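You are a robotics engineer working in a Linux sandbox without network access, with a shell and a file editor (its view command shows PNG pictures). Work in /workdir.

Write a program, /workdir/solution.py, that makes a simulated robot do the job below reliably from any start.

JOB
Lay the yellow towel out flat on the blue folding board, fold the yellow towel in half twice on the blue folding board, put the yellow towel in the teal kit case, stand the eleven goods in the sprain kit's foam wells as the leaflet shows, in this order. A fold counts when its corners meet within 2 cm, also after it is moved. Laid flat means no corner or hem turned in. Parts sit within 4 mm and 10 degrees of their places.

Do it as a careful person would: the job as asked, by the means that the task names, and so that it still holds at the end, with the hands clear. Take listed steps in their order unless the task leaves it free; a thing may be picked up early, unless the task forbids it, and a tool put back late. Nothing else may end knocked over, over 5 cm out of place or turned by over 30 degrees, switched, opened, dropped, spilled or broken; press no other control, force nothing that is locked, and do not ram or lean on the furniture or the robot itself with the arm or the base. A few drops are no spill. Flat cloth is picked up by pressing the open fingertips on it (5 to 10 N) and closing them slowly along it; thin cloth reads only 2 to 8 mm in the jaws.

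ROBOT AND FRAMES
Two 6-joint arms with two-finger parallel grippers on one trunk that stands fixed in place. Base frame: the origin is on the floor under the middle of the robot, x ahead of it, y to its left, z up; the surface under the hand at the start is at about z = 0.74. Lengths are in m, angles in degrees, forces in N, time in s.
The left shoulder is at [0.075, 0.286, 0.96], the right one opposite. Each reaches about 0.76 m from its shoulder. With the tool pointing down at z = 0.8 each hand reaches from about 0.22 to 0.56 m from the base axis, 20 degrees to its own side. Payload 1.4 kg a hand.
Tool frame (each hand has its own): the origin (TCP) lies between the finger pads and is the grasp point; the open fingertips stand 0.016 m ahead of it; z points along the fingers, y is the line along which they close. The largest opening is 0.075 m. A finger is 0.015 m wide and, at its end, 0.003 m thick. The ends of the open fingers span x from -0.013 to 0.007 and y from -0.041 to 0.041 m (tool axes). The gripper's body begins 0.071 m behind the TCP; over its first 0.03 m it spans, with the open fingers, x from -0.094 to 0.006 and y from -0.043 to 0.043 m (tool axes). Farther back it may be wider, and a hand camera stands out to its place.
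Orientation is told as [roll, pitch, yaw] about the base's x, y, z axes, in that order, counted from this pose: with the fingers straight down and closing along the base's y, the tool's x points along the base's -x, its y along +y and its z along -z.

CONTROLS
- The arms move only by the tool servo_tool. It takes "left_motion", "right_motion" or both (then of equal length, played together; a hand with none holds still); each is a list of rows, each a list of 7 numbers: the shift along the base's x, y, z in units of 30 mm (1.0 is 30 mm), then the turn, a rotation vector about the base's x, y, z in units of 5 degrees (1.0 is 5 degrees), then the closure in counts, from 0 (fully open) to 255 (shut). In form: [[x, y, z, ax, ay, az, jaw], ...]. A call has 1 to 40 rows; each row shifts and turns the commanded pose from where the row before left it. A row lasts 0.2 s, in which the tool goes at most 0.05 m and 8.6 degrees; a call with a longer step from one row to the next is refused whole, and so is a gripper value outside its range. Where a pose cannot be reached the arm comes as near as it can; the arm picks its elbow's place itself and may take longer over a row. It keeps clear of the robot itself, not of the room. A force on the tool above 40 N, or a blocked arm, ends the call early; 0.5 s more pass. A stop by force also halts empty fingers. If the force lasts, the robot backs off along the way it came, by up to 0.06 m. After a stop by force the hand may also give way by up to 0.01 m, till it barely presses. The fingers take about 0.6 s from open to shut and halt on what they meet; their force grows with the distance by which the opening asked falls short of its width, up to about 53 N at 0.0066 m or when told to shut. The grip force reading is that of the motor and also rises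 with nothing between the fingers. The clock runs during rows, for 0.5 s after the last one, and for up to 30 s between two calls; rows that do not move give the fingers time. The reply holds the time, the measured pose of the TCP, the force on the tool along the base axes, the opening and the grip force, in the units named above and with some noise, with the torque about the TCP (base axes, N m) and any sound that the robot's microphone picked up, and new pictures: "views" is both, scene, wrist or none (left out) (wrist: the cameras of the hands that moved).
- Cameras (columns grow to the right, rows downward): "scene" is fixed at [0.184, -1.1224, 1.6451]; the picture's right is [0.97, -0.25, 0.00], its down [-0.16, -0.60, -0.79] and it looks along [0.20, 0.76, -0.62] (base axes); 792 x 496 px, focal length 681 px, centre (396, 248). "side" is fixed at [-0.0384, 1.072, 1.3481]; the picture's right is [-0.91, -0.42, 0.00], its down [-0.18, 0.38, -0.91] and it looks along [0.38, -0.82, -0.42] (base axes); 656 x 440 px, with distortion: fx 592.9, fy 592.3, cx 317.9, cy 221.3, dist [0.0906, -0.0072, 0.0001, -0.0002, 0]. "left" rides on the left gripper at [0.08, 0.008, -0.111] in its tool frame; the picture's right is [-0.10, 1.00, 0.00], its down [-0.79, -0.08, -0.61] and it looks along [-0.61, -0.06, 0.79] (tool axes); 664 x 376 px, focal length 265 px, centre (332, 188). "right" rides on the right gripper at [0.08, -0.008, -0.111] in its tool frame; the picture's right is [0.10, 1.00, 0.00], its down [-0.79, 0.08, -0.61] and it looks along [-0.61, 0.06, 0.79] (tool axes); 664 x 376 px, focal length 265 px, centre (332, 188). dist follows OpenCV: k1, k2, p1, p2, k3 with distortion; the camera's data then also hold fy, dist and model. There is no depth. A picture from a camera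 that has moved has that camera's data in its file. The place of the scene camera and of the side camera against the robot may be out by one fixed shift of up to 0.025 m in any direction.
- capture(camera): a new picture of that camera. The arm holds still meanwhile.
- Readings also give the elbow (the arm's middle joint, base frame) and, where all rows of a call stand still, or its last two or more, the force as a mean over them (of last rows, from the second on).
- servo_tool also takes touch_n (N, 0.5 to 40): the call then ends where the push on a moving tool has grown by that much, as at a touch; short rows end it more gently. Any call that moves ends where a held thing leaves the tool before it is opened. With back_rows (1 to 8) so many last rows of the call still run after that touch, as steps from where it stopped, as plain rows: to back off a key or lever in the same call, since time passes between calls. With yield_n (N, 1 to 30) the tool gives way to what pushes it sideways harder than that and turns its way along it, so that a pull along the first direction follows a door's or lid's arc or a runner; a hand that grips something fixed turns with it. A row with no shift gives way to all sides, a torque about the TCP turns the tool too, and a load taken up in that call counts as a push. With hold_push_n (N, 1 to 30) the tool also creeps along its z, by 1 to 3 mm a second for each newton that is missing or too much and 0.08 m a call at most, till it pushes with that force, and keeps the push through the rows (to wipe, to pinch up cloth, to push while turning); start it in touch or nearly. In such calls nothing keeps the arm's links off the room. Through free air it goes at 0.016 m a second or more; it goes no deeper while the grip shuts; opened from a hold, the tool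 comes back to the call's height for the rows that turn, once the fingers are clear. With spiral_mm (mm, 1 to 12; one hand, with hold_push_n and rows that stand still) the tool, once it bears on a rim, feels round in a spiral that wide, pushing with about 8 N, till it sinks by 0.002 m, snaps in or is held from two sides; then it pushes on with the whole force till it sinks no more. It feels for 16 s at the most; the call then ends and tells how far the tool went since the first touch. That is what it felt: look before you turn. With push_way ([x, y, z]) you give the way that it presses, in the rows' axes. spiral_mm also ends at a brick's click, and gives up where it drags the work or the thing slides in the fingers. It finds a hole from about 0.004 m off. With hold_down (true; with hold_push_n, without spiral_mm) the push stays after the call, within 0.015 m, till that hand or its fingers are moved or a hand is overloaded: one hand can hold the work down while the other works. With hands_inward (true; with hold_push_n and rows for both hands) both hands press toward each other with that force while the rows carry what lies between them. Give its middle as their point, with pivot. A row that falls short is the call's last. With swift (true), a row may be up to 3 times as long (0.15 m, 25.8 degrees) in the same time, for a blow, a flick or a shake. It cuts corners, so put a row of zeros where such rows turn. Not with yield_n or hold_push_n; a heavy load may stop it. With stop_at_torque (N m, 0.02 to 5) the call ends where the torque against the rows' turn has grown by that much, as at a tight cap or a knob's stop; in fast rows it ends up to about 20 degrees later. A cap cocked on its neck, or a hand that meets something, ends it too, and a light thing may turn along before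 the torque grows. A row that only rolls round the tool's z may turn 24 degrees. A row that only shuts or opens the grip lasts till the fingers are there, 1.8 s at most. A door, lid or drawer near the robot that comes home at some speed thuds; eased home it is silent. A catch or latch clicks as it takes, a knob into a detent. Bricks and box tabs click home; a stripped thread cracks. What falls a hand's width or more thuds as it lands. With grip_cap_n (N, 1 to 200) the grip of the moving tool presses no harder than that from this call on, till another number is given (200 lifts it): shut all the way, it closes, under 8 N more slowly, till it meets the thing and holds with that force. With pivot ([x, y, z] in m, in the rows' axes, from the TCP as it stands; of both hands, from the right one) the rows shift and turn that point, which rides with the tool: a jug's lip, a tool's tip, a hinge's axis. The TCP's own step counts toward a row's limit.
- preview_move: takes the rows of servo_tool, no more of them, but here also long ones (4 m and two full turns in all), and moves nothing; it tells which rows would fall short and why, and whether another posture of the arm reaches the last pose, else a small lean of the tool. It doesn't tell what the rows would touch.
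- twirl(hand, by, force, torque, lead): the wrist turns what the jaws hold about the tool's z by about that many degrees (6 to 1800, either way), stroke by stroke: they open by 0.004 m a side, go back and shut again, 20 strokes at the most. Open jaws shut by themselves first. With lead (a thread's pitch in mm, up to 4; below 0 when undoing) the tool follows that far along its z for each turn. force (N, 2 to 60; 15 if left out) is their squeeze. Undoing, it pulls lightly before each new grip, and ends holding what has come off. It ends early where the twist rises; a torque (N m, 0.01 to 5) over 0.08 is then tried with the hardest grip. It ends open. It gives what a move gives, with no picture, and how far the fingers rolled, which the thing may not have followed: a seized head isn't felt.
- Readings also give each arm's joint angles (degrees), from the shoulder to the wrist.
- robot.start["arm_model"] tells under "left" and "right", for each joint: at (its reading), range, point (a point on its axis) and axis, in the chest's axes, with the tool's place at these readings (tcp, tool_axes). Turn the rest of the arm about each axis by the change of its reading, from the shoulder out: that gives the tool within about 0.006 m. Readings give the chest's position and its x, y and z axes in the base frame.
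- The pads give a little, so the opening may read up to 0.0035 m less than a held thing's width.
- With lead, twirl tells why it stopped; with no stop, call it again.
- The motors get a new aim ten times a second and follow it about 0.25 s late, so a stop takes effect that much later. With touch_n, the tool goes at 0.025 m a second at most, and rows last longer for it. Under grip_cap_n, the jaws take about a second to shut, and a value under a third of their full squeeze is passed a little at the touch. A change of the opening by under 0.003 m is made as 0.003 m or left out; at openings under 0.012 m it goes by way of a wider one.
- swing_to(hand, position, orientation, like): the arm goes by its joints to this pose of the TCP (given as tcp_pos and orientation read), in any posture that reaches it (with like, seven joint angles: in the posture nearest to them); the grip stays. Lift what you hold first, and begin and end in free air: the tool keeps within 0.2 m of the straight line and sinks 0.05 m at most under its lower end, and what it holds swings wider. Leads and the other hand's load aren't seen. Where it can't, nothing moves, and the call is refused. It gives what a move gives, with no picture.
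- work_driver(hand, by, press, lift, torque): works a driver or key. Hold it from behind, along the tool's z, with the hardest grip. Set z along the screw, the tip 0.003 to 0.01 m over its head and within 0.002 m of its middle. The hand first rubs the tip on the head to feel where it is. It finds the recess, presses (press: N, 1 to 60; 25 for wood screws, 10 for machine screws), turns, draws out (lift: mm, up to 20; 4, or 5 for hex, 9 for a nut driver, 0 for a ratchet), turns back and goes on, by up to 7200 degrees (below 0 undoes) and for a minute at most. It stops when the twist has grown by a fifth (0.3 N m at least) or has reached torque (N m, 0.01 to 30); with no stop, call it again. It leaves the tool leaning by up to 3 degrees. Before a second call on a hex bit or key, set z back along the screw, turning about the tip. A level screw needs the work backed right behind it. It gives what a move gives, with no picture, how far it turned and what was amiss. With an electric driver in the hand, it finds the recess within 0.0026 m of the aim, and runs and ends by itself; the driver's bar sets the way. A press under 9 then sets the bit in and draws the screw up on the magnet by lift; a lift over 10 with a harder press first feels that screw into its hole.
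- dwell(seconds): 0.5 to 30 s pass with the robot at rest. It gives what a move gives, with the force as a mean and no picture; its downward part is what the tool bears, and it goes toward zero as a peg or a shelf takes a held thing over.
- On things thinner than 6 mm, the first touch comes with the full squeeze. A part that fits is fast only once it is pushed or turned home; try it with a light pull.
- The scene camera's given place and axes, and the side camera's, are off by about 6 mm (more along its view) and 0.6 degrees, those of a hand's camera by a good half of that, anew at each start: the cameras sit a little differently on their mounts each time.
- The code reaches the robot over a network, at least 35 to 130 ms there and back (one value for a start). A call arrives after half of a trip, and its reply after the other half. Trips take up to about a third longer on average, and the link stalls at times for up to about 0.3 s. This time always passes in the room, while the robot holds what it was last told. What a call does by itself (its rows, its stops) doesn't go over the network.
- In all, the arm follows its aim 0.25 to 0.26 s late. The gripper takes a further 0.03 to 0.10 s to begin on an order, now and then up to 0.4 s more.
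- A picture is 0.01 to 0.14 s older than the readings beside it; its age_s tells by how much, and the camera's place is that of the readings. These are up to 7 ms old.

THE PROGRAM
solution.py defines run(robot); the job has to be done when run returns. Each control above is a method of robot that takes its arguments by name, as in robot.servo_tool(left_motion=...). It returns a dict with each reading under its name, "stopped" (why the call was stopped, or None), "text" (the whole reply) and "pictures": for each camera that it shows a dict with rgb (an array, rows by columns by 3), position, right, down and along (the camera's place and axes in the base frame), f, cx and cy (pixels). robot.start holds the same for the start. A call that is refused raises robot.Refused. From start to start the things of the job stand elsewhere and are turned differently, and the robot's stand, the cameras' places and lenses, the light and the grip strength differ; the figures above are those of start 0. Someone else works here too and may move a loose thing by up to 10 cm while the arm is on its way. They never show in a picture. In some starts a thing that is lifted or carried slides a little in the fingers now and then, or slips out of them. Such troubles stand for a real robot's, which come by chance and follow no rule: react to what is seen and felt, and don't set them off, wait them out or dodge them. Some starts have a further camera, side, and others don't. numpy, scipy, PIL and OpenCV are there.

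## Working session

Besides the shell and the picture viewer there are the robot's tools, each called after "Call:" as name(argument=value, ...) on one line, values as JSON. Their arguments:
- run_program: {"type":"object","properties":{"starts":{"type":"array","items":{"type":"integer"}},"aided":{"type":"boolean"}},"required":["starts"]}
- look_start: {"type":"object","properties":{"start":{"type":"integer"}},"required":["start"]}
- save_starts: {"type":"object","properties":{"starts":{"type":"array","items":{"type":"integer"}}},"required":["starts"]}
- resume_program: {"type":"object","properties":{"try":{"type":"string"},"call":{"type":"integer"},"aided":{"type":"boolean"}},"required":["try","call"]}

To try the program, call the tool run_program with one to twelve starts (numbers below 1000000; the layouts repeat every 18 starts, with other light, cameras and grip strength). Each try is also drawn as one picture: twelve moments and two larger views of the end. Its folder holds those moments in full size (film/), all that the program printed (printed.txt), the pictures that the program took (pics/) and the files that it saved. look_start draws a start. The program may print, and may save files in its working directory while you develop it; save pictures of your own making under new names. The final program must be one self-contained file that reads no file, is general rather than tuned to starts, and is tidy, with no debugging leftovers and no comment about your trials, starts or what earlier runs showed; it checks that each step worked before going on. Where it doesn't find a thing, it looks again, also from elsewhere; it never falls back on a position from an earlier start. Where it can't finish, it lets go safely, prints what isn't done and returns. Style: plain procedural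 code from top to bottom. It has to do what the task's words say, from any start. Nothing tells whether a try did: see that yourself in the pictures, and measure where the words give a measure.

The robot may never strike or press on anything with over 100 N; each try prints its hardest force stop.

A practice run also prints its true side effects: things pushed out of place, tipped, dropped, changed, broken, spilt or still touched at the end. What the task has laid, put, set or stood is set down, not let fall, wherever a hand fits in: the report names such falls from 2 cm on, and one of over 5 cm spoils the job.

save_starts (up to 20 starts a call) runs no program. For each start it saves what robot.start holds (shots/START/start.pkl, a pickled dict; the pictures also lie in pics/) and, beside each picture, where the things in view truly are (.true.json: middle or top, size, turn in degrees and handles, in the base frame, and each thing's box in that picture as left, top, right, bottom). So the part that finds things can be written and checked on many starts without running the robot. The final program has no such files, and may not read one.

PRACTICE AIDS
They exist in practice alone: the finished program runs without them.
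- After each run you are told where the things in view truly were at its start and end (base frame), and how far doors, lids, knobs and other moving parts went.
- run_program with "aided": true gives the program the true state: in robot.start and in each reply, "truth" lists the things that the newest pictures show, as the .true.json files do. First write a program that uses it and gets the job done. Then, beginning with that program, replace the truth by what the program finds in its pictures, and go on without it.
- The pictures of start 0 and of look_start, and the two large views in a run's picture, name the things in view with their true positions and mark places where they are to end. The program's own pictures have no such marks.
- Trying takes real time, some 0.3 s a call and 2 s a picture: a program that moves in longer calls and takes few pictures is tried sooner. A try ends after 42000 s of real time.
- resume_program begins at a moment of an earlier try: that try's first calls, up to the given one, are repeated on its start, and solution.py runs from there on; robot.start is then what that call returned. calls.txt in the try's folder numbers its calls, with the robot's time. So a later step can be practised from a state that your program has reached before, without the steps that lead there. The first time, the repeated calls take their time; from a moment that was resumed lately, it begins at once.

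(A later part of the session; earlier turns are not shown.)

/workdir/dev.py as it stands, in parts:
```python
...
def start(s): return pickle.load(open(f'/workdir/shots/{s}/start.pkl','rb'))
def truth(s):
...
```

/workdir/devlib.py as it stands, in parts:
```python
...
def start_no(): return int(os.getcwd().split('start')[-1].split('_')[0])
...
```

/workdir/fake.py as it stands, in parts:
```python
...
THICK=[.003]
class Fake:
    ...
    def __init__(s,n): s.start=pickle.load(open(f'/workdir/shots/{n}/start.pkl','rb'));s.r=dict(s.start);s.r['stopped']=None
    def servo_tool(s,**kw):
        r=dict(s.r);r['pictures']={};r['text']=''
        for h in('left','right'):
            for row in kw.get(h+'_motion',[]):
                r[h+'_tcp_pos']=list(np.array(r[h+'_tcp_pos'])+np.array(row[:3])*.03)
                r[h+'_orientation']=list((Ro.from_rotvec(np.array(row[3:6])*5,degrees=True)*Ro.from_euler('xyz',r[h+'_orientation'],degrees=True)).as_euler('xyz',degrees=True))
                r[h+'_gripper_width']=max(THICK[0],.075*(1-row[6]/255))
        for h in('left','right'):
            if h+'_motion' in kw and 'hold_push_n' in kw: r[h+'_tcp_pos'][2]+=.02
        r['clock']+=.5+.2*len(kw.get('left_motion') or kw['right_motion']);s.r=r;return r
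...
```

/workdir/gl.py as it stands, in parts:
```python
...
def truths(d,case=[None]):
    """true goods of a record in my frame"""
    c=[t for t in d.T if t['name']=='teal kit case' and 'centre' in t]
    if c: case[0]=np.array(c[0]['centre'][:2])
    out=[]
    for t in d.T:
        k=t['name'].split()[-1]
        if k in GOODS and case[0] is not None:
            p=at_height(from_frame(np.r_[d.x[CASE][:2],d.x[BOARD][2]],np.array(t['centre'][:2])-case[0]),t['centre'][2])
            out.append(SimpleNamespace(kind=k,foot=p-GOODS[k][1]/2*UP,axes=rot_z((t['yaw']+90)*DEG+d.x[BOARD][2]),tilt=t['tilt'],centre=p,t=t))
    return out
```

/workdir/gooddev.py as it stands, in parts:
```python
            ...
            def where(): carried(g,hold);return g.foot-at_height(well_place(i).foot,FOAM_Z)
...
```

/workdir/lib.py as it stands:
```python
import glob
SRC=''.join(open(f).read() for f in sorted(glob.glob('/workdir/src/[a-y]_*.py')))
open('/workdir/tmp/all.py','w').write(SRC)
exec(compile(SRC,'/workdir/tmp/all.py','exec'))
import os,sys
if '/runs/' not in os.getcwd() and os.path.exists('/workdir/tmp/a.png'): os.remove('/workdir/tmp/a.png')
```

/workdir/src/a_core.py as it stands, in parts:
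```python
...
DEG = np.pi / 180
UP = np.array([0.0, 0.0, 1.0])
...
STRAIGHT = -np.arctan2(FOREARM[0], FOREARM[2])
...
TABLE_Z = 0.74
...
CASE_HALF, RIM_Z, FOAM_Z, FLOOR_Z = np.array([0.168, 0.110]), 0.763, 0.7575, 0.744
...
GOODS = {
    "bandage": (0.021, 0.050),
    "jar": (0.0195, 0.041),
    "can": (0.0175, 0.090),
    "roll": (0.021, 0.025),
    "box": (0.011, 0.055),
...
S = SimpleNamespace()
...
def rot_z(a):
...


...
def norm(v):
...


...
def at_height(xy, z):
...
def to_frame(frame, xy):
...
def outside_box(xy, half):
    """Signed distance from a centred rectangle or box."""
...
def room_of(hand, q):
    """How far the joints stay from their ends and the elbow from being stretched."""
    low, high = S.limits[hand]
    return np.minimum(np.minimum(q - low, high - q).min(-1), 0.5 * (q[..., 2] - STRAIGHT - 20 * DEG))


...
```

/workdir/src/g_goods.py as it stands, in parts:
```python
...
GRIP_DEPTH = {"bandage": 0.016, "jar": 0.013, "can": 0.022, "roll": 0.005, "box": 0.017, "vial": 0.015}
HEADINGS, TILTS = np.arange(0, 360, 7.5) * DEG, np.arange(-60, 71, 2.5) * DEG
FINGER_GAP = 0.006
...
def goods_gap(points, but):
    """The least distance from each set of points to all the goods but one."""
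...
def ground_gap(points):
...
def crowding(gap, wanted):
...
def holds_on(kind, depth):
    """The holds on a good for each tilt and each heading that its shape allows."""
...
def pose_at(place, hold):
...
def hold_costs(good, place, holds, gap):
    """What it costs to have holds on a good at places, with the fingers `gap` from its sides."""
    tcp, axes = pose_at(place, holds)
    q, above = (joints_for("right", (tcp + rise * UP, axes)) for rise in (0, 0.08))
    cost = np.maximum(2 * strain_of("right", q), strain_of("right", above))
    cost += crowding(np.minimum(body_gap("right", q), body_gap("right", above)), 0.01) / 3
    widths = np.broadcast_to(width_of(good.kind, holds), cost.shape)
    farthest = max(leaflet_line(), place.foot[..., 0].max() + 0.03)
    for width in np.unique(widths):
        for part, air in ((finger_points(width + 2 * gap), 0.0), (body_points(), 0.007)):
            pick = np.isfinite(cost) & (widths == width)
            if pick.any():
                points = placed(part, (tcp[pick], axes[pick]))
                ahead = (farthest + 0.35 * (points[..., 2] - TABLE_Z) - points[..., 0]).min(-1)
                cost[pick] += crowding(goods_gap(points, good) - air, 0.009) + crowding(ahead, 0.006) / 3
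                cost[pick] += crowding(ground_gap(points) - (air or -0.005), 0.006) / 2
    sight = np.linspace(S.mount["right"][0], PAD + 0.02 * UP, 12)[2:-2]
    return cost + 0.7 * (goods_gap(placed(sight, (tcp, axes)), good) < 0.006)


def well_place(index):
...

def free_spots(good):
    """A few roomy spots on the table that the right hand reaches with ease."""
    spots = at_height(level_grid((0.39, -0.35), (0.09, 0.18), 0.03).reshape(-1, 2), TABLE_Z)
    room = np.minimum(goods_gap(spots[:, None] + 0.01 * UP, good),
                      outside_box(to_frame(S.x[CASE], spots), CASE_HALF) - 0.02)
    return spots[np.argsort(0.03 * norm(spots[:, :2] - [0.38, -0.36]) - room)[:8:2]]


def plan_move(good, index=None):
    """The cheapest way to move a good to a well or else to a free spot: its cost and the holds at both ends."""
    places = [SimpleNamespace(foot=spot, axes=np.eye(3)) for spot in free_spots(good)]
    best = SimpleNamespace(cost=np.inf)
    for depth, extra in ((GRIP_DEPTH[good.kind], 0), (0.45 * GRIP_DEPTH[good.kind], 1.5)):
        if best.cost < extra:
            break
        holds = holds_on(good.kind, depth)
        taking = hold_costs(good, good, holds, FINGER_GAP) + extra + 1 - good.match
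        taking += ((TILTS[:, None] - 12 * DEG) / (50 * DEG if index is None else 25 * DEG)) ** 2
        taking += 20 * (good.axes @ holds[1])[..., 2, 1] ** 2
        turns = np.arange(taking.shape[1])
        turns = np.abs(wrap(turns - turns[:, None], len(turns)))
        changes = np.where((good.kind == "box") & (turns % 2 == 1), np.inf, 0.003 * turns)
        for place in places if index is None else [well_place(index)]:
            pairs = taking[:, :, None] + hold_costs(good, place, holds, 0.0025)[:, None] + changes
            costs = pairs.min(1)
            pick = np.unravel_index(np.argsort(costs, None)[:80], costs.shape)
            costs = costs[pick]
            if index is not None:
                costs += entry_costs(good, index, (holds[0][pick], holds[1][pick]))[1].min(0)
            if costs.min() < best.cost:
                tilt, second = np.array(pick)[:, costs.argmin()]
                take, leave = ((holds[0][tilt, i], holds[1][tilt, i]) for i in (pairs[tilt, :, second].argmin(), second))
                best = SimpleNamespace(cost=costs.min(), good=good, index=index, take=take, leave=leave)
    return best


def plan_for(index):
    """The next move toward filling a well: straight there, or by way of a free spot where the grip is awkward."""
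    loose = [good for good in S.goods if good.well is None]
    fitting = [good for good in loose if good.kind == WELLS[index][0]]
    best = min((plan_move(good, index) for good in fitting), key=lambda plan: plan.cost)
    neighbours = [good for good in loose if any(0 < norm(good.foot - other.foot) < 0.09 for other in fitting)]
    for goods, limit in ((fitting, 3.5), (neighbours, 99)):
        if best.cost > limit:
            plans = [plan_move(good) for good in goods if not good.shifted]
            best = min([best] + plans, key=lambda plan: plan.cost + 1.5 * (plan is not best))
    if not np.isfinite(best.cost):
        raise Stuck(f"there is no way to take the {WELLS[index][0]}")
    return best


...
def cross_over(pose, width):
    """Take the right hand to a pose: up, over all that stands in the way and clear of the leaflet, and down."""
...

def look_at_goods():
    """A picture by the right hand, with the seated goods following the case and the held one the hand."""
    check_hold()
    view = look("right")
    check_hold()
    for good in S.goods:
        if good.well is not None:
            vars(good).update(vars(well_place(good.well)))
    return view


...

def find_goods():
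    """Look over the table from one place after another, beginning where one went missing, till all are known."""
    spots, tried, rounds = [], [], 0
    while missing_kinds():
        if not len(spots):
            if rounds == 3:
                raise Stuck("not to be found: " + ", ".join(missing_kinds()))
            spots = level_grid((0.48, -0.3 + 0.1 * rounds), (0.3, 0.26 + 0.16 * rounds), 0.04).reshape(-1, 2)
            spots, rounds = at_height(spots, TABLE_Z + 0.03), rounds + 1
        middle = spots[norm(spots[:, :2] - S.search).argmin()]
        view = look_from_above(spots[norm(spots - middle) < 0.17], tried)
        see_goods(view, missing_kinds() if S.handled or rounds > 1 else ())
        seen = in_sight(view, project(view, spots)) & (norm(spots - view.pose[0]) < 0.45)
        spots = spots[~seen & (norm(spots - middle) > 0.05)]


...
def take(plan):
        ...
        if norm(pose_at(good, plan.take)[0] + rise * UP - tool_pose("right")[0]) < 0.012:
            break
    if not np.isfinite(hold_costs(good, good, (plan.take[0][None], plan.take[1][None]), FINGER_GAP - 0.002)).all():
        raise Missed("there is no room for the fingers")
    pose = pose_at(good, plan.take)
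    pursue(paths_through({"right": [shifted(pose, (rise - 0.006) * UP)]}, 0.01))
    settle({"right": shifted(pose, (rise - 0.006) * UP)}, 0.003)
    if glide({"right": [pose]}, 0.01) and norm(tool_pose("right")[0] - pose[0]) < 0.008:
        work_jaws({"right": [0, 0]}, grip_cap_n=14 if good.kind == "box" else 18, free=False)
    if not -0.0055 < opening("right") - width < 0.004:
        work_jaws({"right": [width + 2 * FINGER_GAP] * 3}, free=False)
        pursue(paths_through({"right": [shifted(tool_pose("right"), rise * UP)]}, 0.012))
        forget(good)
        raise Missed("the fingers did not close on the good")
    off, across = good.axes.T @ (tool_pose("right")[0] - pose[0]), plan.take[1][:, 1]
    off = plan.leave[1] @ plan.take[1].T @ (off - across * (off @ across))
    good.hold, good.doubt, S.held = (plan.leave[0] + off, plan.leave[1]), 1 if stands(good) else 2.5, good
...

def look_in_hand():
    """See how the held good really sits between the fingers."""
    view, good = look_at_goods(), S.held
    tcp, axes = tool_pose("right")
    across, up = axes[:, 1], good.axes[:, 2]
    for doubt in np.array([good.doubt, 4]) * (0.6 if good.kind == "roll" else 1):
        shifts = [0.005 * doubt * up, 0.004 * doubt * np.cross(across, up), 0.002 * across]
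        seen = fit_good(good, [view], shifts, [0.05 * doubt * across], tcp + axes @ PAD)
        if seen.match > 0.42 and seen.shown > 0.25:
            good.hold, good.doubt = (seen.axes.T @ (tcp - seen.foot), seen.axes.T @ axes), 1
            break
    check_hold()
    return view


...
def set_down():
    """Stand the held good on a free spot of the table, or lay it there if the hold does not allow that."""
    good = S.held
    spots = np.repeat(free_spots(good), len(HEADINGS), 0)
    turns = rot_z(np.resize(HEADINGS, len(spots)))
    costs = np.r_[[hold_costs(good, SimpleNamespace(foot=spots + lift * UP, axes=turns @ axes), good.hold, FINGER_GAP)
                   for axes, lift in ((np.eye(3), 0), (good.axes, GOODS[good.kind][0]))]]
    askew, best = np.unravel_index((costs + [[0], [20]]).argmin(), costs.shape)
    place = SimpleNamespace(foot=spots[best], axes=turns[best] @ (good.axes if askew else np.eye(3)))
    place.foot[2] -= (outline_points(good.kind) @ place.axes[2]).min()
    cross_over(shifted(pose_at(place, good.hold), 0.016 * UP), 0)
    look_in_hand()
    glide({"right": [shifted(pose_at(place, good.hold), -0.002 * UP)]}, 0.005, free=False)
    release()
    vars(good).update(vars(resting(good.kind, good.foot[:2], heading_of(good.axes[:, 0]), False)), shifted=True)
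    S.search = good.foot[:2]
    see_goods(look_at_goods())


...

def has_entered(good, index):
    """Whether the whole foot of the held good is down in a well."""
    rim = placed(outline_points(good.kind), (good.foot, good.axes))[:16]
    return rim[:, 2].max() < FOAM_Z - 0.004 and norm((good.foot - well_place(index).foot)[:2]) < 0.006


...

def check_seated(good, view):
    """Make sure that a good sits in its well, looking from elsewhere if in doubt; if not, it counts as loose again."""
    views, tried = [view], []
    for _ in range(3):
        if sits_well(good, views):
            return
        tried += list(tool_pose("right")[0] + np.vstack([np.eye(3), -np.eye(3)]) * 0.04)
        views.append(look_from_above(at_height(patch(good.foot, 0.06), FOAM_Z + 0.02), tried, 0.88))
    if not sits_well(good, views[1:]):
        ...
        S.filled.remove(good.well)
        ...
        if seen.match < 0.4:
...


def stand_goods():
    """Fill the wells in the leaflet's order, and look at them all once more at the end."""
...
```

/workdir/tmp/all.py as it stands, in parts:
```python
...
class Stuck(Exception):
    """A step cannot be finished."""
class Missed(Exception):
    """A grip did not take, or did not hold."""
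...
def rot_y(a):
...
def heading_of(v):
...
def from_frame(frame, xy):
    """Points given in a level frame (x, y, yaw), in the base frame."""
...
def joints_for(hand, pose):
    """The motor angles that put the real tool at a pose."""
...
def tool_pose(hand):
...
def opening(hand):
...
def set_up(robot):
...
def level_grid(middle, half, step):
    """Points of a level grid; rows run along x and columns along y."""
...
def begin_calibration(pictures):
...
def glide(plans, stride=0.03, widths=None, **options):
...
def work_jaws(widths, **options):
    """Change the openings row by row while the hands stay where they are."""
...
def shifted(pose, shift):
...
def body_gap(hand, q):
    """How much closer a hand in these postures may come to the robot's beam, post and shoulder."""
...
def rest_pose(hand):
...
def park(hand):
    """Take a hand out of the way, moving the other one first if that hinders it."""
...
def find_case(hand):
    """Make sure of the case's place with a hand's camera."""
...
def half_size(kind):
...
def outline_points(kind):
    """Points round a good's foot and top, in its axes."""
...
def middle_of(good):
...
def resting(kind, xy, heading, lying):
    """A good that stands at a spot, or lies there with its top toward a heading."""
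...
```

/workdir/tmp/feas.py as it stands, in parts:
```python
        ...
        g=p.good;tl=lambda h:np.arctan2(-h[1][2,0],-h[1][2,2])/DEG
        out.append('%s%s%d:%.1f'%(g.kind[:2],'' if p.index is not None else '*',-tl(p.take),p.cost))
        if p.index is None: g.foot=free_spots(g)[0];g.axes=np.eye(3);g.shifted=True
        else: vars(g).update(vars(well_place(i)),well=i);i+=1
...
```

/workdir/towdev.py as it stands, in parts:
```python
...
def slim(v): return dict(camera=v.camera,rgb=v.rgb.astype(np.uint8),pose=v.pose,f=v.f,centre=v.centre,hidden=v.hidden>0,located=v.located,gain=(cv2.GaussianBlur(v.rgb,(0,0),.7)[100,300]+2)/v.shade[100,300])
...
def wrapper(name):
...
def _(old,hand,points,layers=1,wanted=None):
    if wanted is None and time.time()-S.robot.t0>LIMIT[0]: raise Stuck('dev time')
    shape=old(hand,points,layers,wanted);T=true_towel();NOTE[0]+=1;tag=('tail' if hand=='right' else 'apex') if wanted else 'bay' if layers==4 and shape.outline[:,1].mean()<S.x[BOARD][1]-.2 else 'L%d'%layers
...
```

```bash
cd /workdir && python - <<'E'
p='/workdir/src/a_core.py';s=open(p).read()
s=s.replace("0.5 * (q[..., 2] - STRAIGHT - 20 * DEG))","0.36 * (q[..., 2] - STRAIGHT - 11 * DEG))");open(p,'w').write(s)
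p='/workdir/src/g_goods.py';s=open(p).read()
old=s[s.index('def free_spots'):s.index('def plan_move')]
new='''def free_spots(good):
    """The roomiest spots on the table at three distances that suit the right hand, and what each costs."""
    spots = at_height(level_grid((0.42, -0.35), (0.12, 0.18), 0.03).reshape(3, -1, 2), TABLE_Z)
    room = np.minimum(goods_gap(spots[..., None, :] + 0.01 * UP, good),
                      outside_box(to_frame(S.x[CASE], spots), CASE_HALF) - 0.02)
    costs = crowding(room - GOODS[good.kind][0], 0.025) + 30 * norm(spots[..., :2] - [0.38, -0.36]) ** 2
    return spots[range(3), costs.argmin(1)], costs.min(1)


'''
s=s.replace(old,new)
s=s.replace('''    places = [SimpleNamespace(foot=spot, axes=np.eye(3)) for spot in free_spots(good)]
''','''    spots = [(SimpleNamespace(foot=spot, axes=np.eye(3)), cost) for spot, cost in zip(*free_spots(good))]
''')
s=s.replace('''        for place in places if index is None else [well_place(index)]:
            pairs = taking[:, :, None] + hold_costs(good, place, holds, 0.0025)[:, None] + changes
''','''        for place, cost in spots if index is None else [(well_place(index), 0)]:
            pairs = taking[:, :, None] + hold_costs(good, place, holds, 0.0025)[:, None] + changes + cost
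''')
old=s[s.index('    spots = np.repeat(free_spots(good)'):s.index('    place.foot[2] -= ')]
new='''    spots, costs = free_spots(good)
    turns = rot_z(HEADINGS) @ np.array([np.eye(3), good.axes])[:, None, None]
    feet = spots[:, None] - (outline_points(good.kind) @ turns[..., 2, :, None]).min(-2) * UP
    costs = costs[:, None] + hold_costs(good, SimpleNamespace(foot=feet, axes=turns), good.hold, FINGER_GAP)
    askew, spot, heading = np.unravel_index((np.minimum(costs, 99) + [[[0]], [[20]]]).argmin(), costs.shape)
    place = SimpleNamespace(foot=feet[askew, spot, heading], axes=turns[askew, 0, heading])
'''
s=s.replace(old,new).replace("    place.foot[2] -= (outline_points(good.kind) @ place.axes[2]).min()\n","")
s=s.replace("    tcp, axes = pose_at(place, holds)\n","    tcp, axes = pose_at(place, holds)\n    axes = np.broadcast_to(axes, tcp.shape + (3,))\n")
s=s.replace("crowding(ground_gap(points) - (air or -0.005), 0.006) / 2","crowding(ground_gap(points) - air + 0.005, air + 0.006) / 2")
open(p,'w').write(s)
E
sed -i 's/free_spots(g)\[0\]/(lambda a,b:a[b.argmin()])(*free_spots(g))/; s/-tl(p.take)/tl(p.take)/' tmp/feas.py
(python tmp/feas.py 0 3 6 7 > tmp/f1.txt 2>&1 & python tmp/feas.py 9 10 13 15 > tmp/f2.txt 2>&1; wait); cat tmp/f1.txt tmp/f2.txt
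```

```text
0 11 ba32:1.1 ba35:1.3 ja32:1.2 ca29:0.9 ro25:0.8 ro37:1.8 bo22:0.6 vi25:0.5 vi20:0.5 vi14:0.2 vi25:0.7 9s
3 11 ba29:0.9 ba-25:3.0 ja12:0.2 ca20:0.3 ro22:0.7 ro14:0.6 bo22:0.6 vi14:0.3 vi12:0.2 vi14:0.2 vi20:0.5 10s
6 11 ba50:2.7 ba42:2.1 ja35:1.1 ca40:1.7 ro37:1.8 ro32:1.3 bo35:1.7 vi27:0.7 vi25:0.7 vi22:0.5 vi22:0.5 10s
7 11 ba35:1.1 ba27:0.7 ja14:0.2 ca22:0.4 ro25:0.8 ro*-17:0.6 ro20:0.7 bo22:0.7 vi14:0.3 vi12:0.2 vi14:0.2 vi29:1.0 11s
9 11 ba29:0.9 ba27:0.7 ja20:0.3 ca37:1.4 ro22:0.8 ro22:0.8 bo45:2.7 vi20:0.3 vi12:0.2 vi35:1.5 vi*57:1.6 vi17:0.5 14s
10 11 ba47:2.6 ba52:3.5 ja29:0.9 ca37:1.5 ro37:1.8 ro29:1.3 bo29:1.0 vi27:0.6 vi22:0.6 vi22:0.4 vi25:0.7 9s
13 11 ba35:1.2 ba32:1.1 ja27:0.6 ca29:0.9 ro25:0.8 ro22:0.7 STUCK there is no way to take the box 4s
15 11 ba29:0.8 ba25:0.6 ja14:0.2 ca40:1.6 ro20:0.7 ro22:0.7 bo22:0.6 vi14:0.3 vi12:0.2 vi14:0.2 vi-22:3.2 10s
```

```bash
cd /workdir && sed -i 's/(fitting, 3.5)/(fitting, 2.9)/' src/g_goods.py && sed -i '/^for s in range(18)/,$d' tmp/f3.py && cat >> tmp/f3.py <<'E'
print(free_spots(g))
for sp in free_spots(g)[0]:
    h=holds_on('box',.008);pl=SimpleNamespace(foot=sp,axes=np.eye(3));c=hold_costs(g,pl,h,.0025);q=joints_for('right',pose_at(pl,h));print(sp,c[-5:],(q[-3]/DEG).round(),body_gap('right',q[-3]))
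print(np.array(S.limits['right'])/DEG)
E
python tmp/f3.py
```

```text
[ 0.773 -0.393  0.74 ] 75.0 -7.431407971172509 [('box', array([ 0.773, -0.393])), ('vial', array([ 0.64 , -0.323]))] 0.6608853812548183
0.017 35 0 [-12.  85. -76.  83.  36. -86.] -3.9 -3.9 gnd 0.074 goods 0.05 0.05 inf
0.017 35 2 [ -2.  85. -76.  93. -33. 106.] -5.3 -11.4 gnd 0.074 goods 0.05 0.05 inf
0.017 35 3 [ -7.  86. -76.  49.  -4.   7.] -3.9 -3.9 gnd 0.074 goods 0.032 0.05 inf
0.017 40 0 [-14.  86. -76.  83.  41. -88.] -3.9 -3.9 gnd 0.062 goods 0.05 0.05 inf
0.017 40 2 [ -1.  86. -76.  95. -38. 108.] -7.3 -13.4 gnd 0.062 goods 0.05 0.05 inf
0.017 40 3 [ -6.  86. -76.  43.  -5.   7.] -3.9 -3.9 gnd 0.062 goods 0.025 0.05 inf
0.017 45 0 [-15.  86. -76.  83.  46. -89.] -3.9 -3.9 gnd 0.05 goods 0.05 0.05 inf
0.017 45 3 [ -6.  87. -76.  37.  -5.   7.] -3.9 -3.9 gnd 0.05 goods 0.022 0.05 inf
0.017 50 0 [-16.  87. -76.  84.  51. -91.] -3.9 -3.9 gnd 0.037 goods 0.05 0.05 inf
0.017 50 3 [ -6.  89. -76.  31.  -6.   6.] -3.9 -3.9 gnd 0.037 goods 0.022 0.05 inf
0.017 55 0 [-17.  88. -76.  84.  56. -92.] -3.9 -3.9 gnd 0.025 goods 0.05 0.05 inf
0.017 55 3 [ -6.  90. -76.  24.  -7.   6.] -3.9 -3.9 gnd 0.025 goods 0.022 0.05 inf
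0.017 60 0 [-18.  89. -76.  86.  61. -95.] -3.9 -4.0 gnd 0.013 goods 0.05 0.05 inf
0.017 60 3 [ -6.  92. -76.  18.  -7.   5.] -3.9 -3.9 gnd 0.013 goods 0.022 0.05 inf
0.017 65 0 [-18.  90. -76.  87.  66. -97.] -3.9 -5.8 gnd 0.001 goods 0.05 0.05 inf
0.017 65 3 [ -6.  85. -57.   1.  -8.   4.] 2.8 2.5 gnd 0.001 goods 0.022 0.05 inf
0.017 70 0 [ -19.   91.  -76.   90.   70. -101.] -3.9 -8.7 gnd -0.011 goods 0.05 0.05 inf
0.017 70 3 [ -5.  82. -47. -12.  -8.   4.] 6.7 7.4 gnd -0.011 goods 0.022 0.05 inf
0.008 35 0 [-12.  84. -76.  84.  36. -86.] -3.9 -3.9 gnd 0.083 goods 0.05 0.05 inf
0.008 35 2 [ -2.  85. -76.  94. -33. 106.] -6.0 -12.1 gnd 0.083 goods 0.05 0.05 inf
0.008 35 3 [ -7.  85. -76.  50.  -4.   7.] -3.9 -3.9 gnd 0.083 goods 0.039 0.05 inf
0.008 40 0 [-14.  85. -76.  84.  41. -88.] -3.9 -3.9 gnd 0.071 goods 0.05 0.05 inf
0.008 40 2 [ -1.  85. -76.  96. -38. 108.] -8.0 -14.1 gnd 0.071 goods 0.05 0.05 inf
0.008 40 3 [ -6.  85. -76.  44.  -5.   7.] -3.9 -3.9 gnd 0.071 goods 0.03 0.05 inf
0.008 45 0 [-15.  85. -76.  84.  46. -89.] -3.9 -3.9 gnd 0.059 goods 0.05 0.05 inf
0.008 45 3 [ -6.  86. -76.  38.  -5.   7.] -3.9 -3.9 gnd 0.059 goods 0.023 0.05 inf
0.008 50 0 [-16.  86. -76.  84.  51. -91.] -3.9 -3.9 gnd 0.046 goods 0.05 0.05 inf
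0.008 50 3 [ -6.  88. -76.  32.  -6.   6.] -3.9 -3.9 gnd 0.046 goods 0.022 0.05 inf
0.008 55 0 [-17.  87. -76.  85.  56. -92.] -3.9 -3.9 gnd 0.034 goods 0.05 0.05 inf
0.008 55 3 [ -6.  89. -76.  25.  -7.   6.] -3.9 -3.9 gnd 0.034 goods 0.022 0.05 inf
0.008 60 0 [-18.  88. -76.  86.  61. -95.] -3.9 -4.7 gnd 0.022 goods 0.05 0.05 inf
0.008 60 3 [ -6.  91. -76.  19.  -7.   5.] -3.9 -3.9 gnd 0.022 goods 0.022 0.05 inf
0.008 65 0 [-18.  89. -76.  88.  66. -97.] -3.9 -6.5 gnd 0.01 goods 0.05 0.05 inf
0.008 65 3 [ -6.  84. -57.   2.  -8.   4.] 3.1 2.0 gnd 0.01 goods 0.022 0.05 1.4754509278661627
0.008 70 0 [ -19.   90.  -76.   91.   70. -101.] -3.9 -9.4 gnd -0.002 goods 0.05 0.05 inf
0.008 70 3 [ -5.  80. -46. -11.  -8.   4.] 7.0 7.3 gnd -0.002 goods 0.022 0.05 inf
(array([[ 0.36, -0.35,  0.74],
       [ 0.39, -0.35,  0.74],
       [ 0.48, -0.35,  0.74]]), array([0.015, 0.006, 0.303]))
[ 0.36 -0.35  0.74] [[0.787   inf   inf   inf]
 [1.041   inf   inf   inf]
 [1.624   inf   inf   inf]
 [  inf   inf   inf   inf]
 [  inf   inf   inf   inf]] [[ -16.   33.   82.  -86.   15.   -6.]
 [ -31.   54.    1.   87.   52. -145.]
 [  -6.   82.  -54.  131.   -5.  178.]
 [  16.   43.   20.   62.  -60.  125.]] [0.023 0.136 0.185 0.131]
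[ 0.39 -0.35  0.74] [[0.047   inf   inf   inf]
 [0.128   inf   inf   inf]
 [0.442   inf   inf   inf]
 [2.482   inf   inf   inf]
 [  inf   inf   inf   inf]] [[ -14.   31.   76.  -78.   13.   -5.]
 [ -29.   58.   -8.   91.   53. -142.]
 [  -6.   93.  -76.  142.   -4.  178.]
 [  15.   46.   12.   65.  -60.  122.]] [0.049 0.165 0.195 0.161]
[ 0.48 -0.35  0.74] [[0.      inf   inf 1.148]
 [0.      inf   inf 1.872]
 [0.219   inf   inf   inf]
 [1.058   inf   inf   inf]
 [  inf   inf   inf   inf]] [[ -10.   34.   55.  -61.   10.   -4.]
 [ -24.   78.  -51.  108.   57. -136.]
 [  -5.   92.  -76.  143.   -4.  178.]
 [  12.   61.  -19.   76.  -62.  117.]] [0.135 0.255 0.196 0.251]
[[-148.  -88.  -88.  -88.  -88. -118.]
 [ 173.  118.   85.   88.   88.  118.]]
```

```bash
cd /workdir && python - <<'E'
p='/workdir/src/g_goods.py';s=open(p).read()
s=s.replace('''np.where((good.kind == "box") & (turns % 2 == 1), np.inf, 0.003 * turns)''','''np.where((good.kind == "box") & (turns % 2 == 1) & (index is not None), np.inf, 0.003 * turns)''')
s=s.replace('''                tilt, second = np.array(pick)[:, costs.argmin()]
                take, leave = ((holds[0][tilt, i], holds[1][tilt, i]) for i in (pairs[tilt, :, second].argmin(), second))
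''','''                tilt, last = np.array(pick)[:, costs.argmin()]
                first = pairs[tilt, :, last].argmin()
                take, leave = ((holds[0][tilt, i], holds[1][tilt, i]) for i in (first, first if index is None else last))
''')
open(p,'w').write(s)
E
python tmp/feas.py 13 10 3
cat > tmp/f4.py <<'E'
import sys;sys.argv=sys.argv[:1];exec(open('/workdir/tmp/feas.py').read())
st=dev.start(0);set_up(SimpleNamespace(start=st));begin_calibration(st['pictures'])
tl=lambda a:np.arccos(-a[2,2])/DEG
for k in GOODS:
  for xy in ((.4,-.35),(.55,-.4),tuple(from_frame(S.x[CASE],(-.06,0)))):
    out=[]
    for h in range(0,360,45):
        g=SimpleNamespace(well=None,shifted=False,match=.8,**vars(resting(k,np.array(xy),h*DEG,True)));S.goods=[g];p=plan_move(g)
        out.append('%d/%d:%.1f'%(tl(g.axes@p.take[1]),tl(p.take[1])*np.sign(-p.take[1][2,0]),p.cost) if p.cost<99 else '--')
    print(k,np.round(xy,2),*out,flush=True)
E
python tmp/f4.py
```

```text
13 11 ba35:1.2 ba32:1.1 ja27:0.6 ca29:0.9 ro25:0.8 ro22:0.7 bo*65:4.7 bo22:0.6 vi25:0.5 vi20:0.5 vi14:0.2 vi32:1.2 10s
10 11 ba47:2.6 ba*57:1.2 ba42:1.9 ja29:0.9 ca37:1.5 ro37:1.8 ro29:1.3 bo29:1.0 vi27:0.6 vi22:0.6 vi22:0.4 vi25:0.7 10s
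3 11 ba29:0.9 ba*-27:1.1 ba25:0.5 ja12:0.2 ca20:0.3 ro22:0.7 ro14:0.6 bo22:0.6 vi14:0.3 vi12:0.2 vi14:0.2 vi20:0.5 12s
bandage [ 0.4  -0.35] -- 26/65:5.3 40/-50:2.6 45/-45:1.7 52/-37:1.2 40/50:0.8 40/50:0.8 28/65:5.5
bandage [ 0.55 -0.4 ] -- -- 35/54:1.3 52/-37:1.2 52/-37:1.2 40/50:1.0 36/59:4.5 --
bandage [ 0.39 -0.15] -- -- 33/57:2.1 45/45:0.7 67/-22:0.7 59/-29:1.0 52/37:0.5 33/57:1.9
jar [ 0.4  -0.35] -- -- 42/-47:3.6 45/-45:2.0 52/-37:1.2 40/50:0.9 37/52:0.9 34/62:7.1
jar [ 0.55 -0.4 ] -- -- 35/54:1.3 52/-37:1.2 52/-37:1.2 37/52:1.1 38/57:4.9 --
jar [ 0.39 -0.15] -- -- 33/57:2.3 45/45:0.7 67/-22:0.7 57/-32:1.1 47/42:0.6 35/54:2.0
can [ 0.4  -0.35] -- 20/70:2.0 20/70:1.6 42/-47:1.7 52/-37:1.3 37/52:0.9 37/52:0.9 21/70:2.4
can [ 0.55 -0.4 ] -- -- 26/65:1.7 52/-37:1.3 52/-37:1.3 37/52:0.9 24/70:3.4 --
can [ 0.39 -0.15] -- -- 23/67:1.9 42/47:0.7 65/-25:0.8 65/-25:0.8 50/40:0.5 26/65:1.8
roll [ 0.4  -0.35] -- -- -- 47/-42:2.8 52/-37:1.2 40/50:0.8 40/50:0.8 --
roll [ 0.55 -0.4 ] -- -- 38/52:1.3 52/-37:1.2 52/-37:1.2 40/50:1.0 40/54:5.7 --
roll [ 0.39 -0.15] -- -- 39/52:2.8 45/45:0.7 67/-22:0.7 57/-32:1.1 47/42:0.6 35/54:2.4
box [ 0.4  -0.35] -- 22/67:5.5 37/-52:3.6 42/-47:1.8 50/-40:1.4 35/54:1.0 35/54:1.0 --
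box [ 0.55 -0.4 ] -- -- 30/59:1.6 50/-40:1.4 50/-40:1.4 35/54:1.1 -- --
box [ 0.39 -0.15] -- -- 25/65:3.8 40/50:0.8 62/-27:0.8 62/-27:0.8 45/45:0.7 27/62:2.4
vial [ 0.4  -0.35] -- -- 37/-52:4.0 42/-47:2.0 47/-42:1.5 32/57:1.2 32/57:1.2 31/62:5.2
vial [ 0.55 -0.4 ] -- -- 30/59:1.8 47/-42:1.5 47/-42:1.5 32/57:1.4 26/67:7.3 --
vial [ 0.39 -0.15] -- -- 30/59:2.4 40/50:1.0 62/-27:0.9 59/-29:1.0 62/-27:0.9 30/59:2.3
```

```bash
cd /workdir && python - <<'E'
p='/workdir/src/g_goods.py';s=open(p).read()
s=s.replace("np.arange(-60, 71, 2.5) * DEG","np.arange(-60, 101, 2.5) * DEG")
old=s[s.index('def plan_move'):s.index('    best = SimpleNamespace(cost=np.inf)')]
new='''def plan_move(good, index=None):
    """The cheapest way to move a good to a well or else to a free spot: its cost and the holds at both ends."""
    spots = [(resting(good.kind, spot[:2], 0, False), cost) for spot, cost in zip(*free_spots(good))]
    if good.axes[2, 2] < 0.7:
        spots += [(resting(good.kind, spots[0][0].foot[:2], side * 110 * DEG, True), 3) for side in (1, -1)]
'''
s=s.replace(old,new)
s=s.replace('''    askew, spot, heading = np.unravel_index((np.minimum(costs, 99) + [[[0]], [[20]]]).argmin(), costs.shape)
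''','''    costs = np.minimum(costs, 99) + 20 * (1 - turns[..., 2, 2]) + 4 * turns[..., 0, 2]
    askew, spot, heading = np.unravel_index(costs.argmin(), costs.shape)
''')
s=s.replace('''    vars(good).update(vars(resting(good.kind, good.foot[:2], heading_of(good.axes[:, 0]), False)), shifted=True)
    S.search = good.foot[:2]
''','''    lying, S.search = good.axes[2, 2] < 0.7, middle_of(good)[:2]
    vars(good).update(vars(resting(good.kind, S.search, heading_of(good.axes[:, 2 * lying]), lying)), shifted=not lying)
''')
s=s.replace('"""Stand the held good on a free spot of the table, or lay it there if the hold does not allow that."""','"""Stand the held good on a free spot, or lay it there with its top toward the robot if the hold allows no more."""')
open(p,'w').write(s)
E
python tmp/f4.py | grep -a "0.4 \|0.55"
cp gooddev.py tmp/gooddev_v1.py; cat > gooddev.py <<'E'
# dev wrappers for the goods
DEVG=SimpleNamespace(n=0,case=None,limit=50*60)
def T_case(): return [t for t in (S.robot.truth or []) if t['name']=='teal kit case' and 'centre' in t]
def mine(p): return at_height(from_frame(np.r_[S.x[CASE][:2],S.x[BOARD][2]],np.array(p[:2])-DEVG.case),p[2])
def mm(v): return str((np.asarray(v)*1000).round().astype(int).tolist()).replace(', ',',')
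def W(*a): print(*a,end=' ',file=F,flush=True)
def true_of(good,within=.03):
    if DEVG.case is None: return None
    c=middle_of(good);T=[t for t in S.robot.truth if t['name'].endswith(good.kind) and norm(mine(t['centre'])-c)<within]
    return min(T,key=lambda t:norm(mine(t['centre'])-c)) if T else None
def err(good,within=.03):
    t=true_of(good,within);return '?' if t is None else mm(middle_of(good)-mine(t['centre']))+'%d/%d'%(np.arccos(min(good.axes[2,2],1))/DEG,t['tilt'])
@wrapper('look_at_goods')
def _(old):
    view=old();DEVG.n+=1;f=sys._getframe(2);tag=f.f_code.co_name
    if T_case(): DEVG.case=np.array(T_case()[0]['centre'][:2])
    pickle.dump(dict(view=slim(view),tag=tag,T=S.robot.truth,x=S.x,goods=S.goods,target=S.held,tool=tool_pose('right'),width=opening('right'),filled=S.filled,case_seen=view.case_seen,call=S.robot.n),open('g%03d.pkl'%DEVG.n,'wb'));return view
@wrapper('see_goods')
def _(old,view,fallen=()):
    before=list(S.goods);old(view,fallen);new=[g for g in S.goods if not any(g is b for b in before)];gone=[g for g in before if not any(g is b for b in S.goods)]
    if not S.handled: W('s%d+%d'%(DEVG.n,len(new)));new=[g for g in new if DEVG.case is not None and true_of(g,.008) is None]
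    for g in new: W('NEW%d'%DEVG.n,g.kind,mm(g.foot[:2]),err(g),'m%.2f'%g.match)
    for g in gone: W('GONE%d'%DEVG.n,g.kind,mm(g.foot[:2]),err(g))
@wrapper('plan_for')
def _(old,index):
    if time.time()-S.robot.t0>DEVG.limit: raise Stuck('dev time')
    p=old(index);W('\n%d%s%s t%d c%.1f g%d #%d'%(index,p.good.kind[:3],'*' if p.index is None else '',np.arccos(-p.take[1][2,2])/DEG*np.sign(p.take[1][2,0]),p.cost,DEVG.n+1,S.robot.n));DEVG.good=p.good;return p
@wrapper('work_jaws')
def _(old,widths,**k):
    if 'grip_cap_n' in k: g=DEVG.good;W('see',err(g))
    r=old(widths,**k)
    if 'grip_cap_n' in k: W('w%.0f'%(opening('right')*1000))
    return r
@wrapper('look_in_hand')
def _(old):
    h=S.held.hold;v=old();W('|%d%d%s'%(v.located,v.case_seen,'' if S.held.hold is not h else 'NOFIT'),err(S.held));return v
@wrapper('has_entered')
def _(old,good,index):
    r=old(good,index);W('in' if r else 'OUT'+mm(good.foot-well_place(index).foot));return r
@wrapper('check_seated')
def _(old,good,view):
    n=DEVG.n;old(good,view);last=len(S.filled)==11 and DEVG.__dict__.get('full');DEVG.full=len(S.filled)==11
    if not last or DEVG.n>n or good.well is None: W('=>',good.kind[:3] if last else '','ok' if good.well is not None else 'LOOSE','+%d'%(DEVG.n-n) if DEVG.n>n else '',err(good),'t%d r%d'%(S.reply['clock'],(time.time()-S.robot.t0)/60))
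@wrapper('follow')
def _(old,*a,**k):
    r=old(*a,**k)
    if not r and 'hold_push_n' not in k: W('{#%d %s}'%(S.robot.n,(S.reply['stopped'] or '')[15:70] or re.findall(r'\(row \d+: ([^;]*); short by ([\d.]+)',S.reply['text'])[:1]))
    return r
def _init(self,*a): Exception.__init__(self,*a);W('MISSED(%s)'%a[0])
Missed.__init__=_init
def knock(kind):
    S.search,S.handled=np.array([.4,-.3]),False;park('left');find_case('right');find_goods()
    p=min((plan_move(g) for g in S.goods if g.kind==kind),key=lambda p:p.cost);DEVG.good=g=p.good;take(p);spots,c=free_spots(g);rng=np.random.default_rng(start_no())
    turns=(rot_z(HEADINGS[::2])[:,None]@rot_y(np.array([72*DEG]))[0]@rot_z(HEADINGS[::4])).reshape(-1,3,3)
    feet=spots[:,None]+.035*UP-(turns@(half_size(kind)*UP))
    cost=c[:,None]+hold_costs(g,SimpleNamespace(foot=feet,axes=turns),g.hold,.006)+rng.random(feet.shape[:2])+10*((turns@g.hold[1])[:,2,1])**2
    i,j=np.unravel_index(cost.argmin(),cost.shape);W('knock',cost.min())
    cross_over(pose_at(SimpleNamespace(foot=feet[i,j],axes=turns[j]),g.hold),0);work_jaws({'right':[.07]*4});S.held=None;S.goods=[]
    glide({'right':[shifted(tool_pose('right'),.06*UP)]});cross_over(rest_pose('right'),OPEN)
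    old=globals()['find_goods']
    def f(): S.handled=True;globals()['find_goods']=old;old()
    globals()['find_goods']=f
E
cat > solution.py <<'E'
import sys,os;sys.path.insert(0,'/workdir')
for f in ('lib','devlib','towdev','gooddev'): exec(open('/workdir/%s.py'%f).read())
def run(robot):
    robot=Rec(robot);set_up(robot);begin_calibration(robot.start['pictures'])
    try:
        k={0:'bandage',1:'jar',5:'can',8:'roll',11:'box',12:'vial'}.get(start_no()%18)
        if k: knock(k)
        stand_goods();P('DONE')
    except Exception: P(traceback.format_exc()[-500:])
    cross_over(rest_pose('right'),S.jaw['right'])
E
cat > tmp/dryg.py <<'E'
import sys,os,numpy as np,cv2,time;sys.path.insert(0,'/workdir')
import fake,dev
from types import SimpleNamespace
for s in map(int,sys.argv[1:]):
    os.makedirs(f'/workdir/tmp/runs/000_start{s}',exist_ok=True);os.chdir(f'/workdir/tmp/runs/000_start{s}')
    M={'__name__':'m'};exec(compile(open('/workdir/solution.py').read(),'solution.py','exec'),M);S=M['S']
    f=fake.Fake(s);T=f.start['truth']=dev.truth(s);rng=np.random.default_rng(s)
    M['locate']=lambda v:setattr(v,'located',1) or setattr(v,'case_seen',rng.random()<.9)
    G=[SimpleNamespace(kind=k,foot=np.array(t['centre'])-M['GOODS'][k][1]/2*M['UP'],axes=M['rot_z']((t['yaw']+90)*M['DEG']),well=None,shifted=False,match=.8,distance=.2) for t in T for k in [t['name'].split()[-1]] if k in M['GOODS']]
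    real=M['see_goods']
    def see(view,fallen=()):
        keep=[SimpleNamespace(**vars(g)) for g in S.goods];old=S.goods;S.goods=keep
        if rng.random()<.1: real(view,fallen)
        S.goods=old+[g for g in G if not any(g is h for h in old) and M['in_sight'](view,M['project'](view,g.foot[None]))[0]]
    M['see_goods']=see
    fg=M['fit_good']
    def fit(good,views,*a):
        if rng.random()<.1: fg(good,views,*a)
        return SimpleNamespace(kind=good.kind,foot=good.foot+rng.normal(size=3)*.001,axes=good.axes,shown=.9,match=.8 if rng.random()<.8 else .1)
    M['fit_good']=fit
    tk=M['take']
    def take(p): fake.THICK[0]=float(M['width_of'](p.good.kind,p.take));tk(p)
    M['take']=take
    M['rows_for'].__globals__['JOINT_FRICTION'][:]=1e-6
    t0=time.time();M['run'](f);print(open('dev.txt').read()[-2500:],time.time()-t0)
E
(python tmp/dryg.py 0 > tmp/f1.txt 2>&1 & python tmp/dryg.py 13 > tmp/f2.txt 2>&1; wait); cat tmp/f1.txt tmp/f2.txt | cut -c1-400
```

```text
bandage [ 0.4  -0.35] 10/80:5.1 17/72:4.7 40/-50:2.6 45/-45:1.7 52/-37:1.2 40/50:0.8 40/50:0.8 12/77:5.0
bandage [ 0.55 -0.4 ] 38/100:14.9 12/100:6.9 35/54:1.3 52/-37:1.2 52/-37:1.2 40/50:1.0 36/59:4.5 12/100:7.3
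jar [ 0.4  -0.35] 10/80:5.1 17/72:4.7 42/-47:3.6 45/-45:2.0 52/-37:1.2 40/50:0.9 37/52:0.9 14/75:4.9
jar [ 0.55 -0.4 ] 31/100:12.1 10/97:6.8 35/54:1.3 52/-37:1.2 52/-37:1.2 37/52:1.1 38/57:4.9 12/100:7.2
can [ 0.4  -0.35] 12/77:3.8 17/72:1.9 20/70:1.6 42/-47:1.7 52/-37:1.3 37/52:0.9 37/52:0.9 18/72:2.2
can [ 0.55 -0.4 ] -- 12/100:7.1 26/65:1.7 52/-37:1.3 52/-37:1.3 37/52:0.9 22/72:3.3 17/100:8.0
roll [ 0.4  -0.35] 10/80:5.1 17/72:4.7 22/67:4.4 47/-42:2.8 52/-37:1.2 40/50:0.8 40/50:0.8 12/77:4.9
roll [ 0.55 -0.4 ] 31/100:12.0 10/97:6.9 38/52:1.3 52/-37:1.2 52/-37:1.2 40/50:1.0 40/54:5.7 12/100:7.2
box [ 0.4  -0.35] 10/80:5.1 17/72:4.7 37/-52:3.6 42/-47:1.8 50/-40:1.4 35/54:1.0 35/54:1.0 14/75:4.9
box [ 0.55 -0.4 ] -- -- 30/59:1.6 50/-40:1.4 50/-40:1.4 35/54:1.1 -- --
vial [ 0.4  -0.35] 10/80:5.1 14/75:4.8 37/-52:4.0 42/-47:2.0 47/-42:1.5 32/57:1.2 32/57:1.2 14/75:4.9
vial [ 0.55 -0.4 ] -- 10/97:6.9 30/59:1.8 47/-42:1.5 47/-42:1.5 32/57:1.4 9/85:6.2 12/100:7.3
Traceback (most recent call last):
  File "/workdir/tmp/dryg.py", line 25, in <module>
    t0=time.time();M['run'](f);print(open('dev.txt').read()[-2500:],time.time()-t0)
                   ~~~~~~~~^^^
  File "solution.py", line 10, in run
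    cross_over(rest_pose('right'),S.jaw['right'])
    ~~~~~~~~~~^^^^^^^^^^^^^^^^^^^^^^^^^^^^^^^^^^^
  File "/workdir/tmp/all.py", line 2001, in cross_over
    route = [ends[0], *inner * turning, ends[1]]
                       ~~~~~~^~~~~~~~~
TypeError: can't multiply sequence by non-int of type 'numpy.bool'
Traceback (most recent call last):
  File "/workdir/tmp/dryg.py", line 25, in <module>
    t0=time.time();M['run'](f);print(open('dev.txt').read()[-2500:],time.time()-t0)
                   ~~~~~~~~^^^
  File "solution.py", line 10, in run
    cross_over(rest_pose('right'),S.jaw['right'])
    ~~~~~~~~~~^^^^^^^^^^^^^^^^^^^^^^^^^^^^^^^^^^^
  File "/workdir/tmp/all.py", line 2001, in cross_over
    route = [ends[0], *inner * turning, ends[1]]
                       ~~~~~~^~~~~~~~~
TypeError: can't multiply sequence by non-int of type 'numpy.bool'
```

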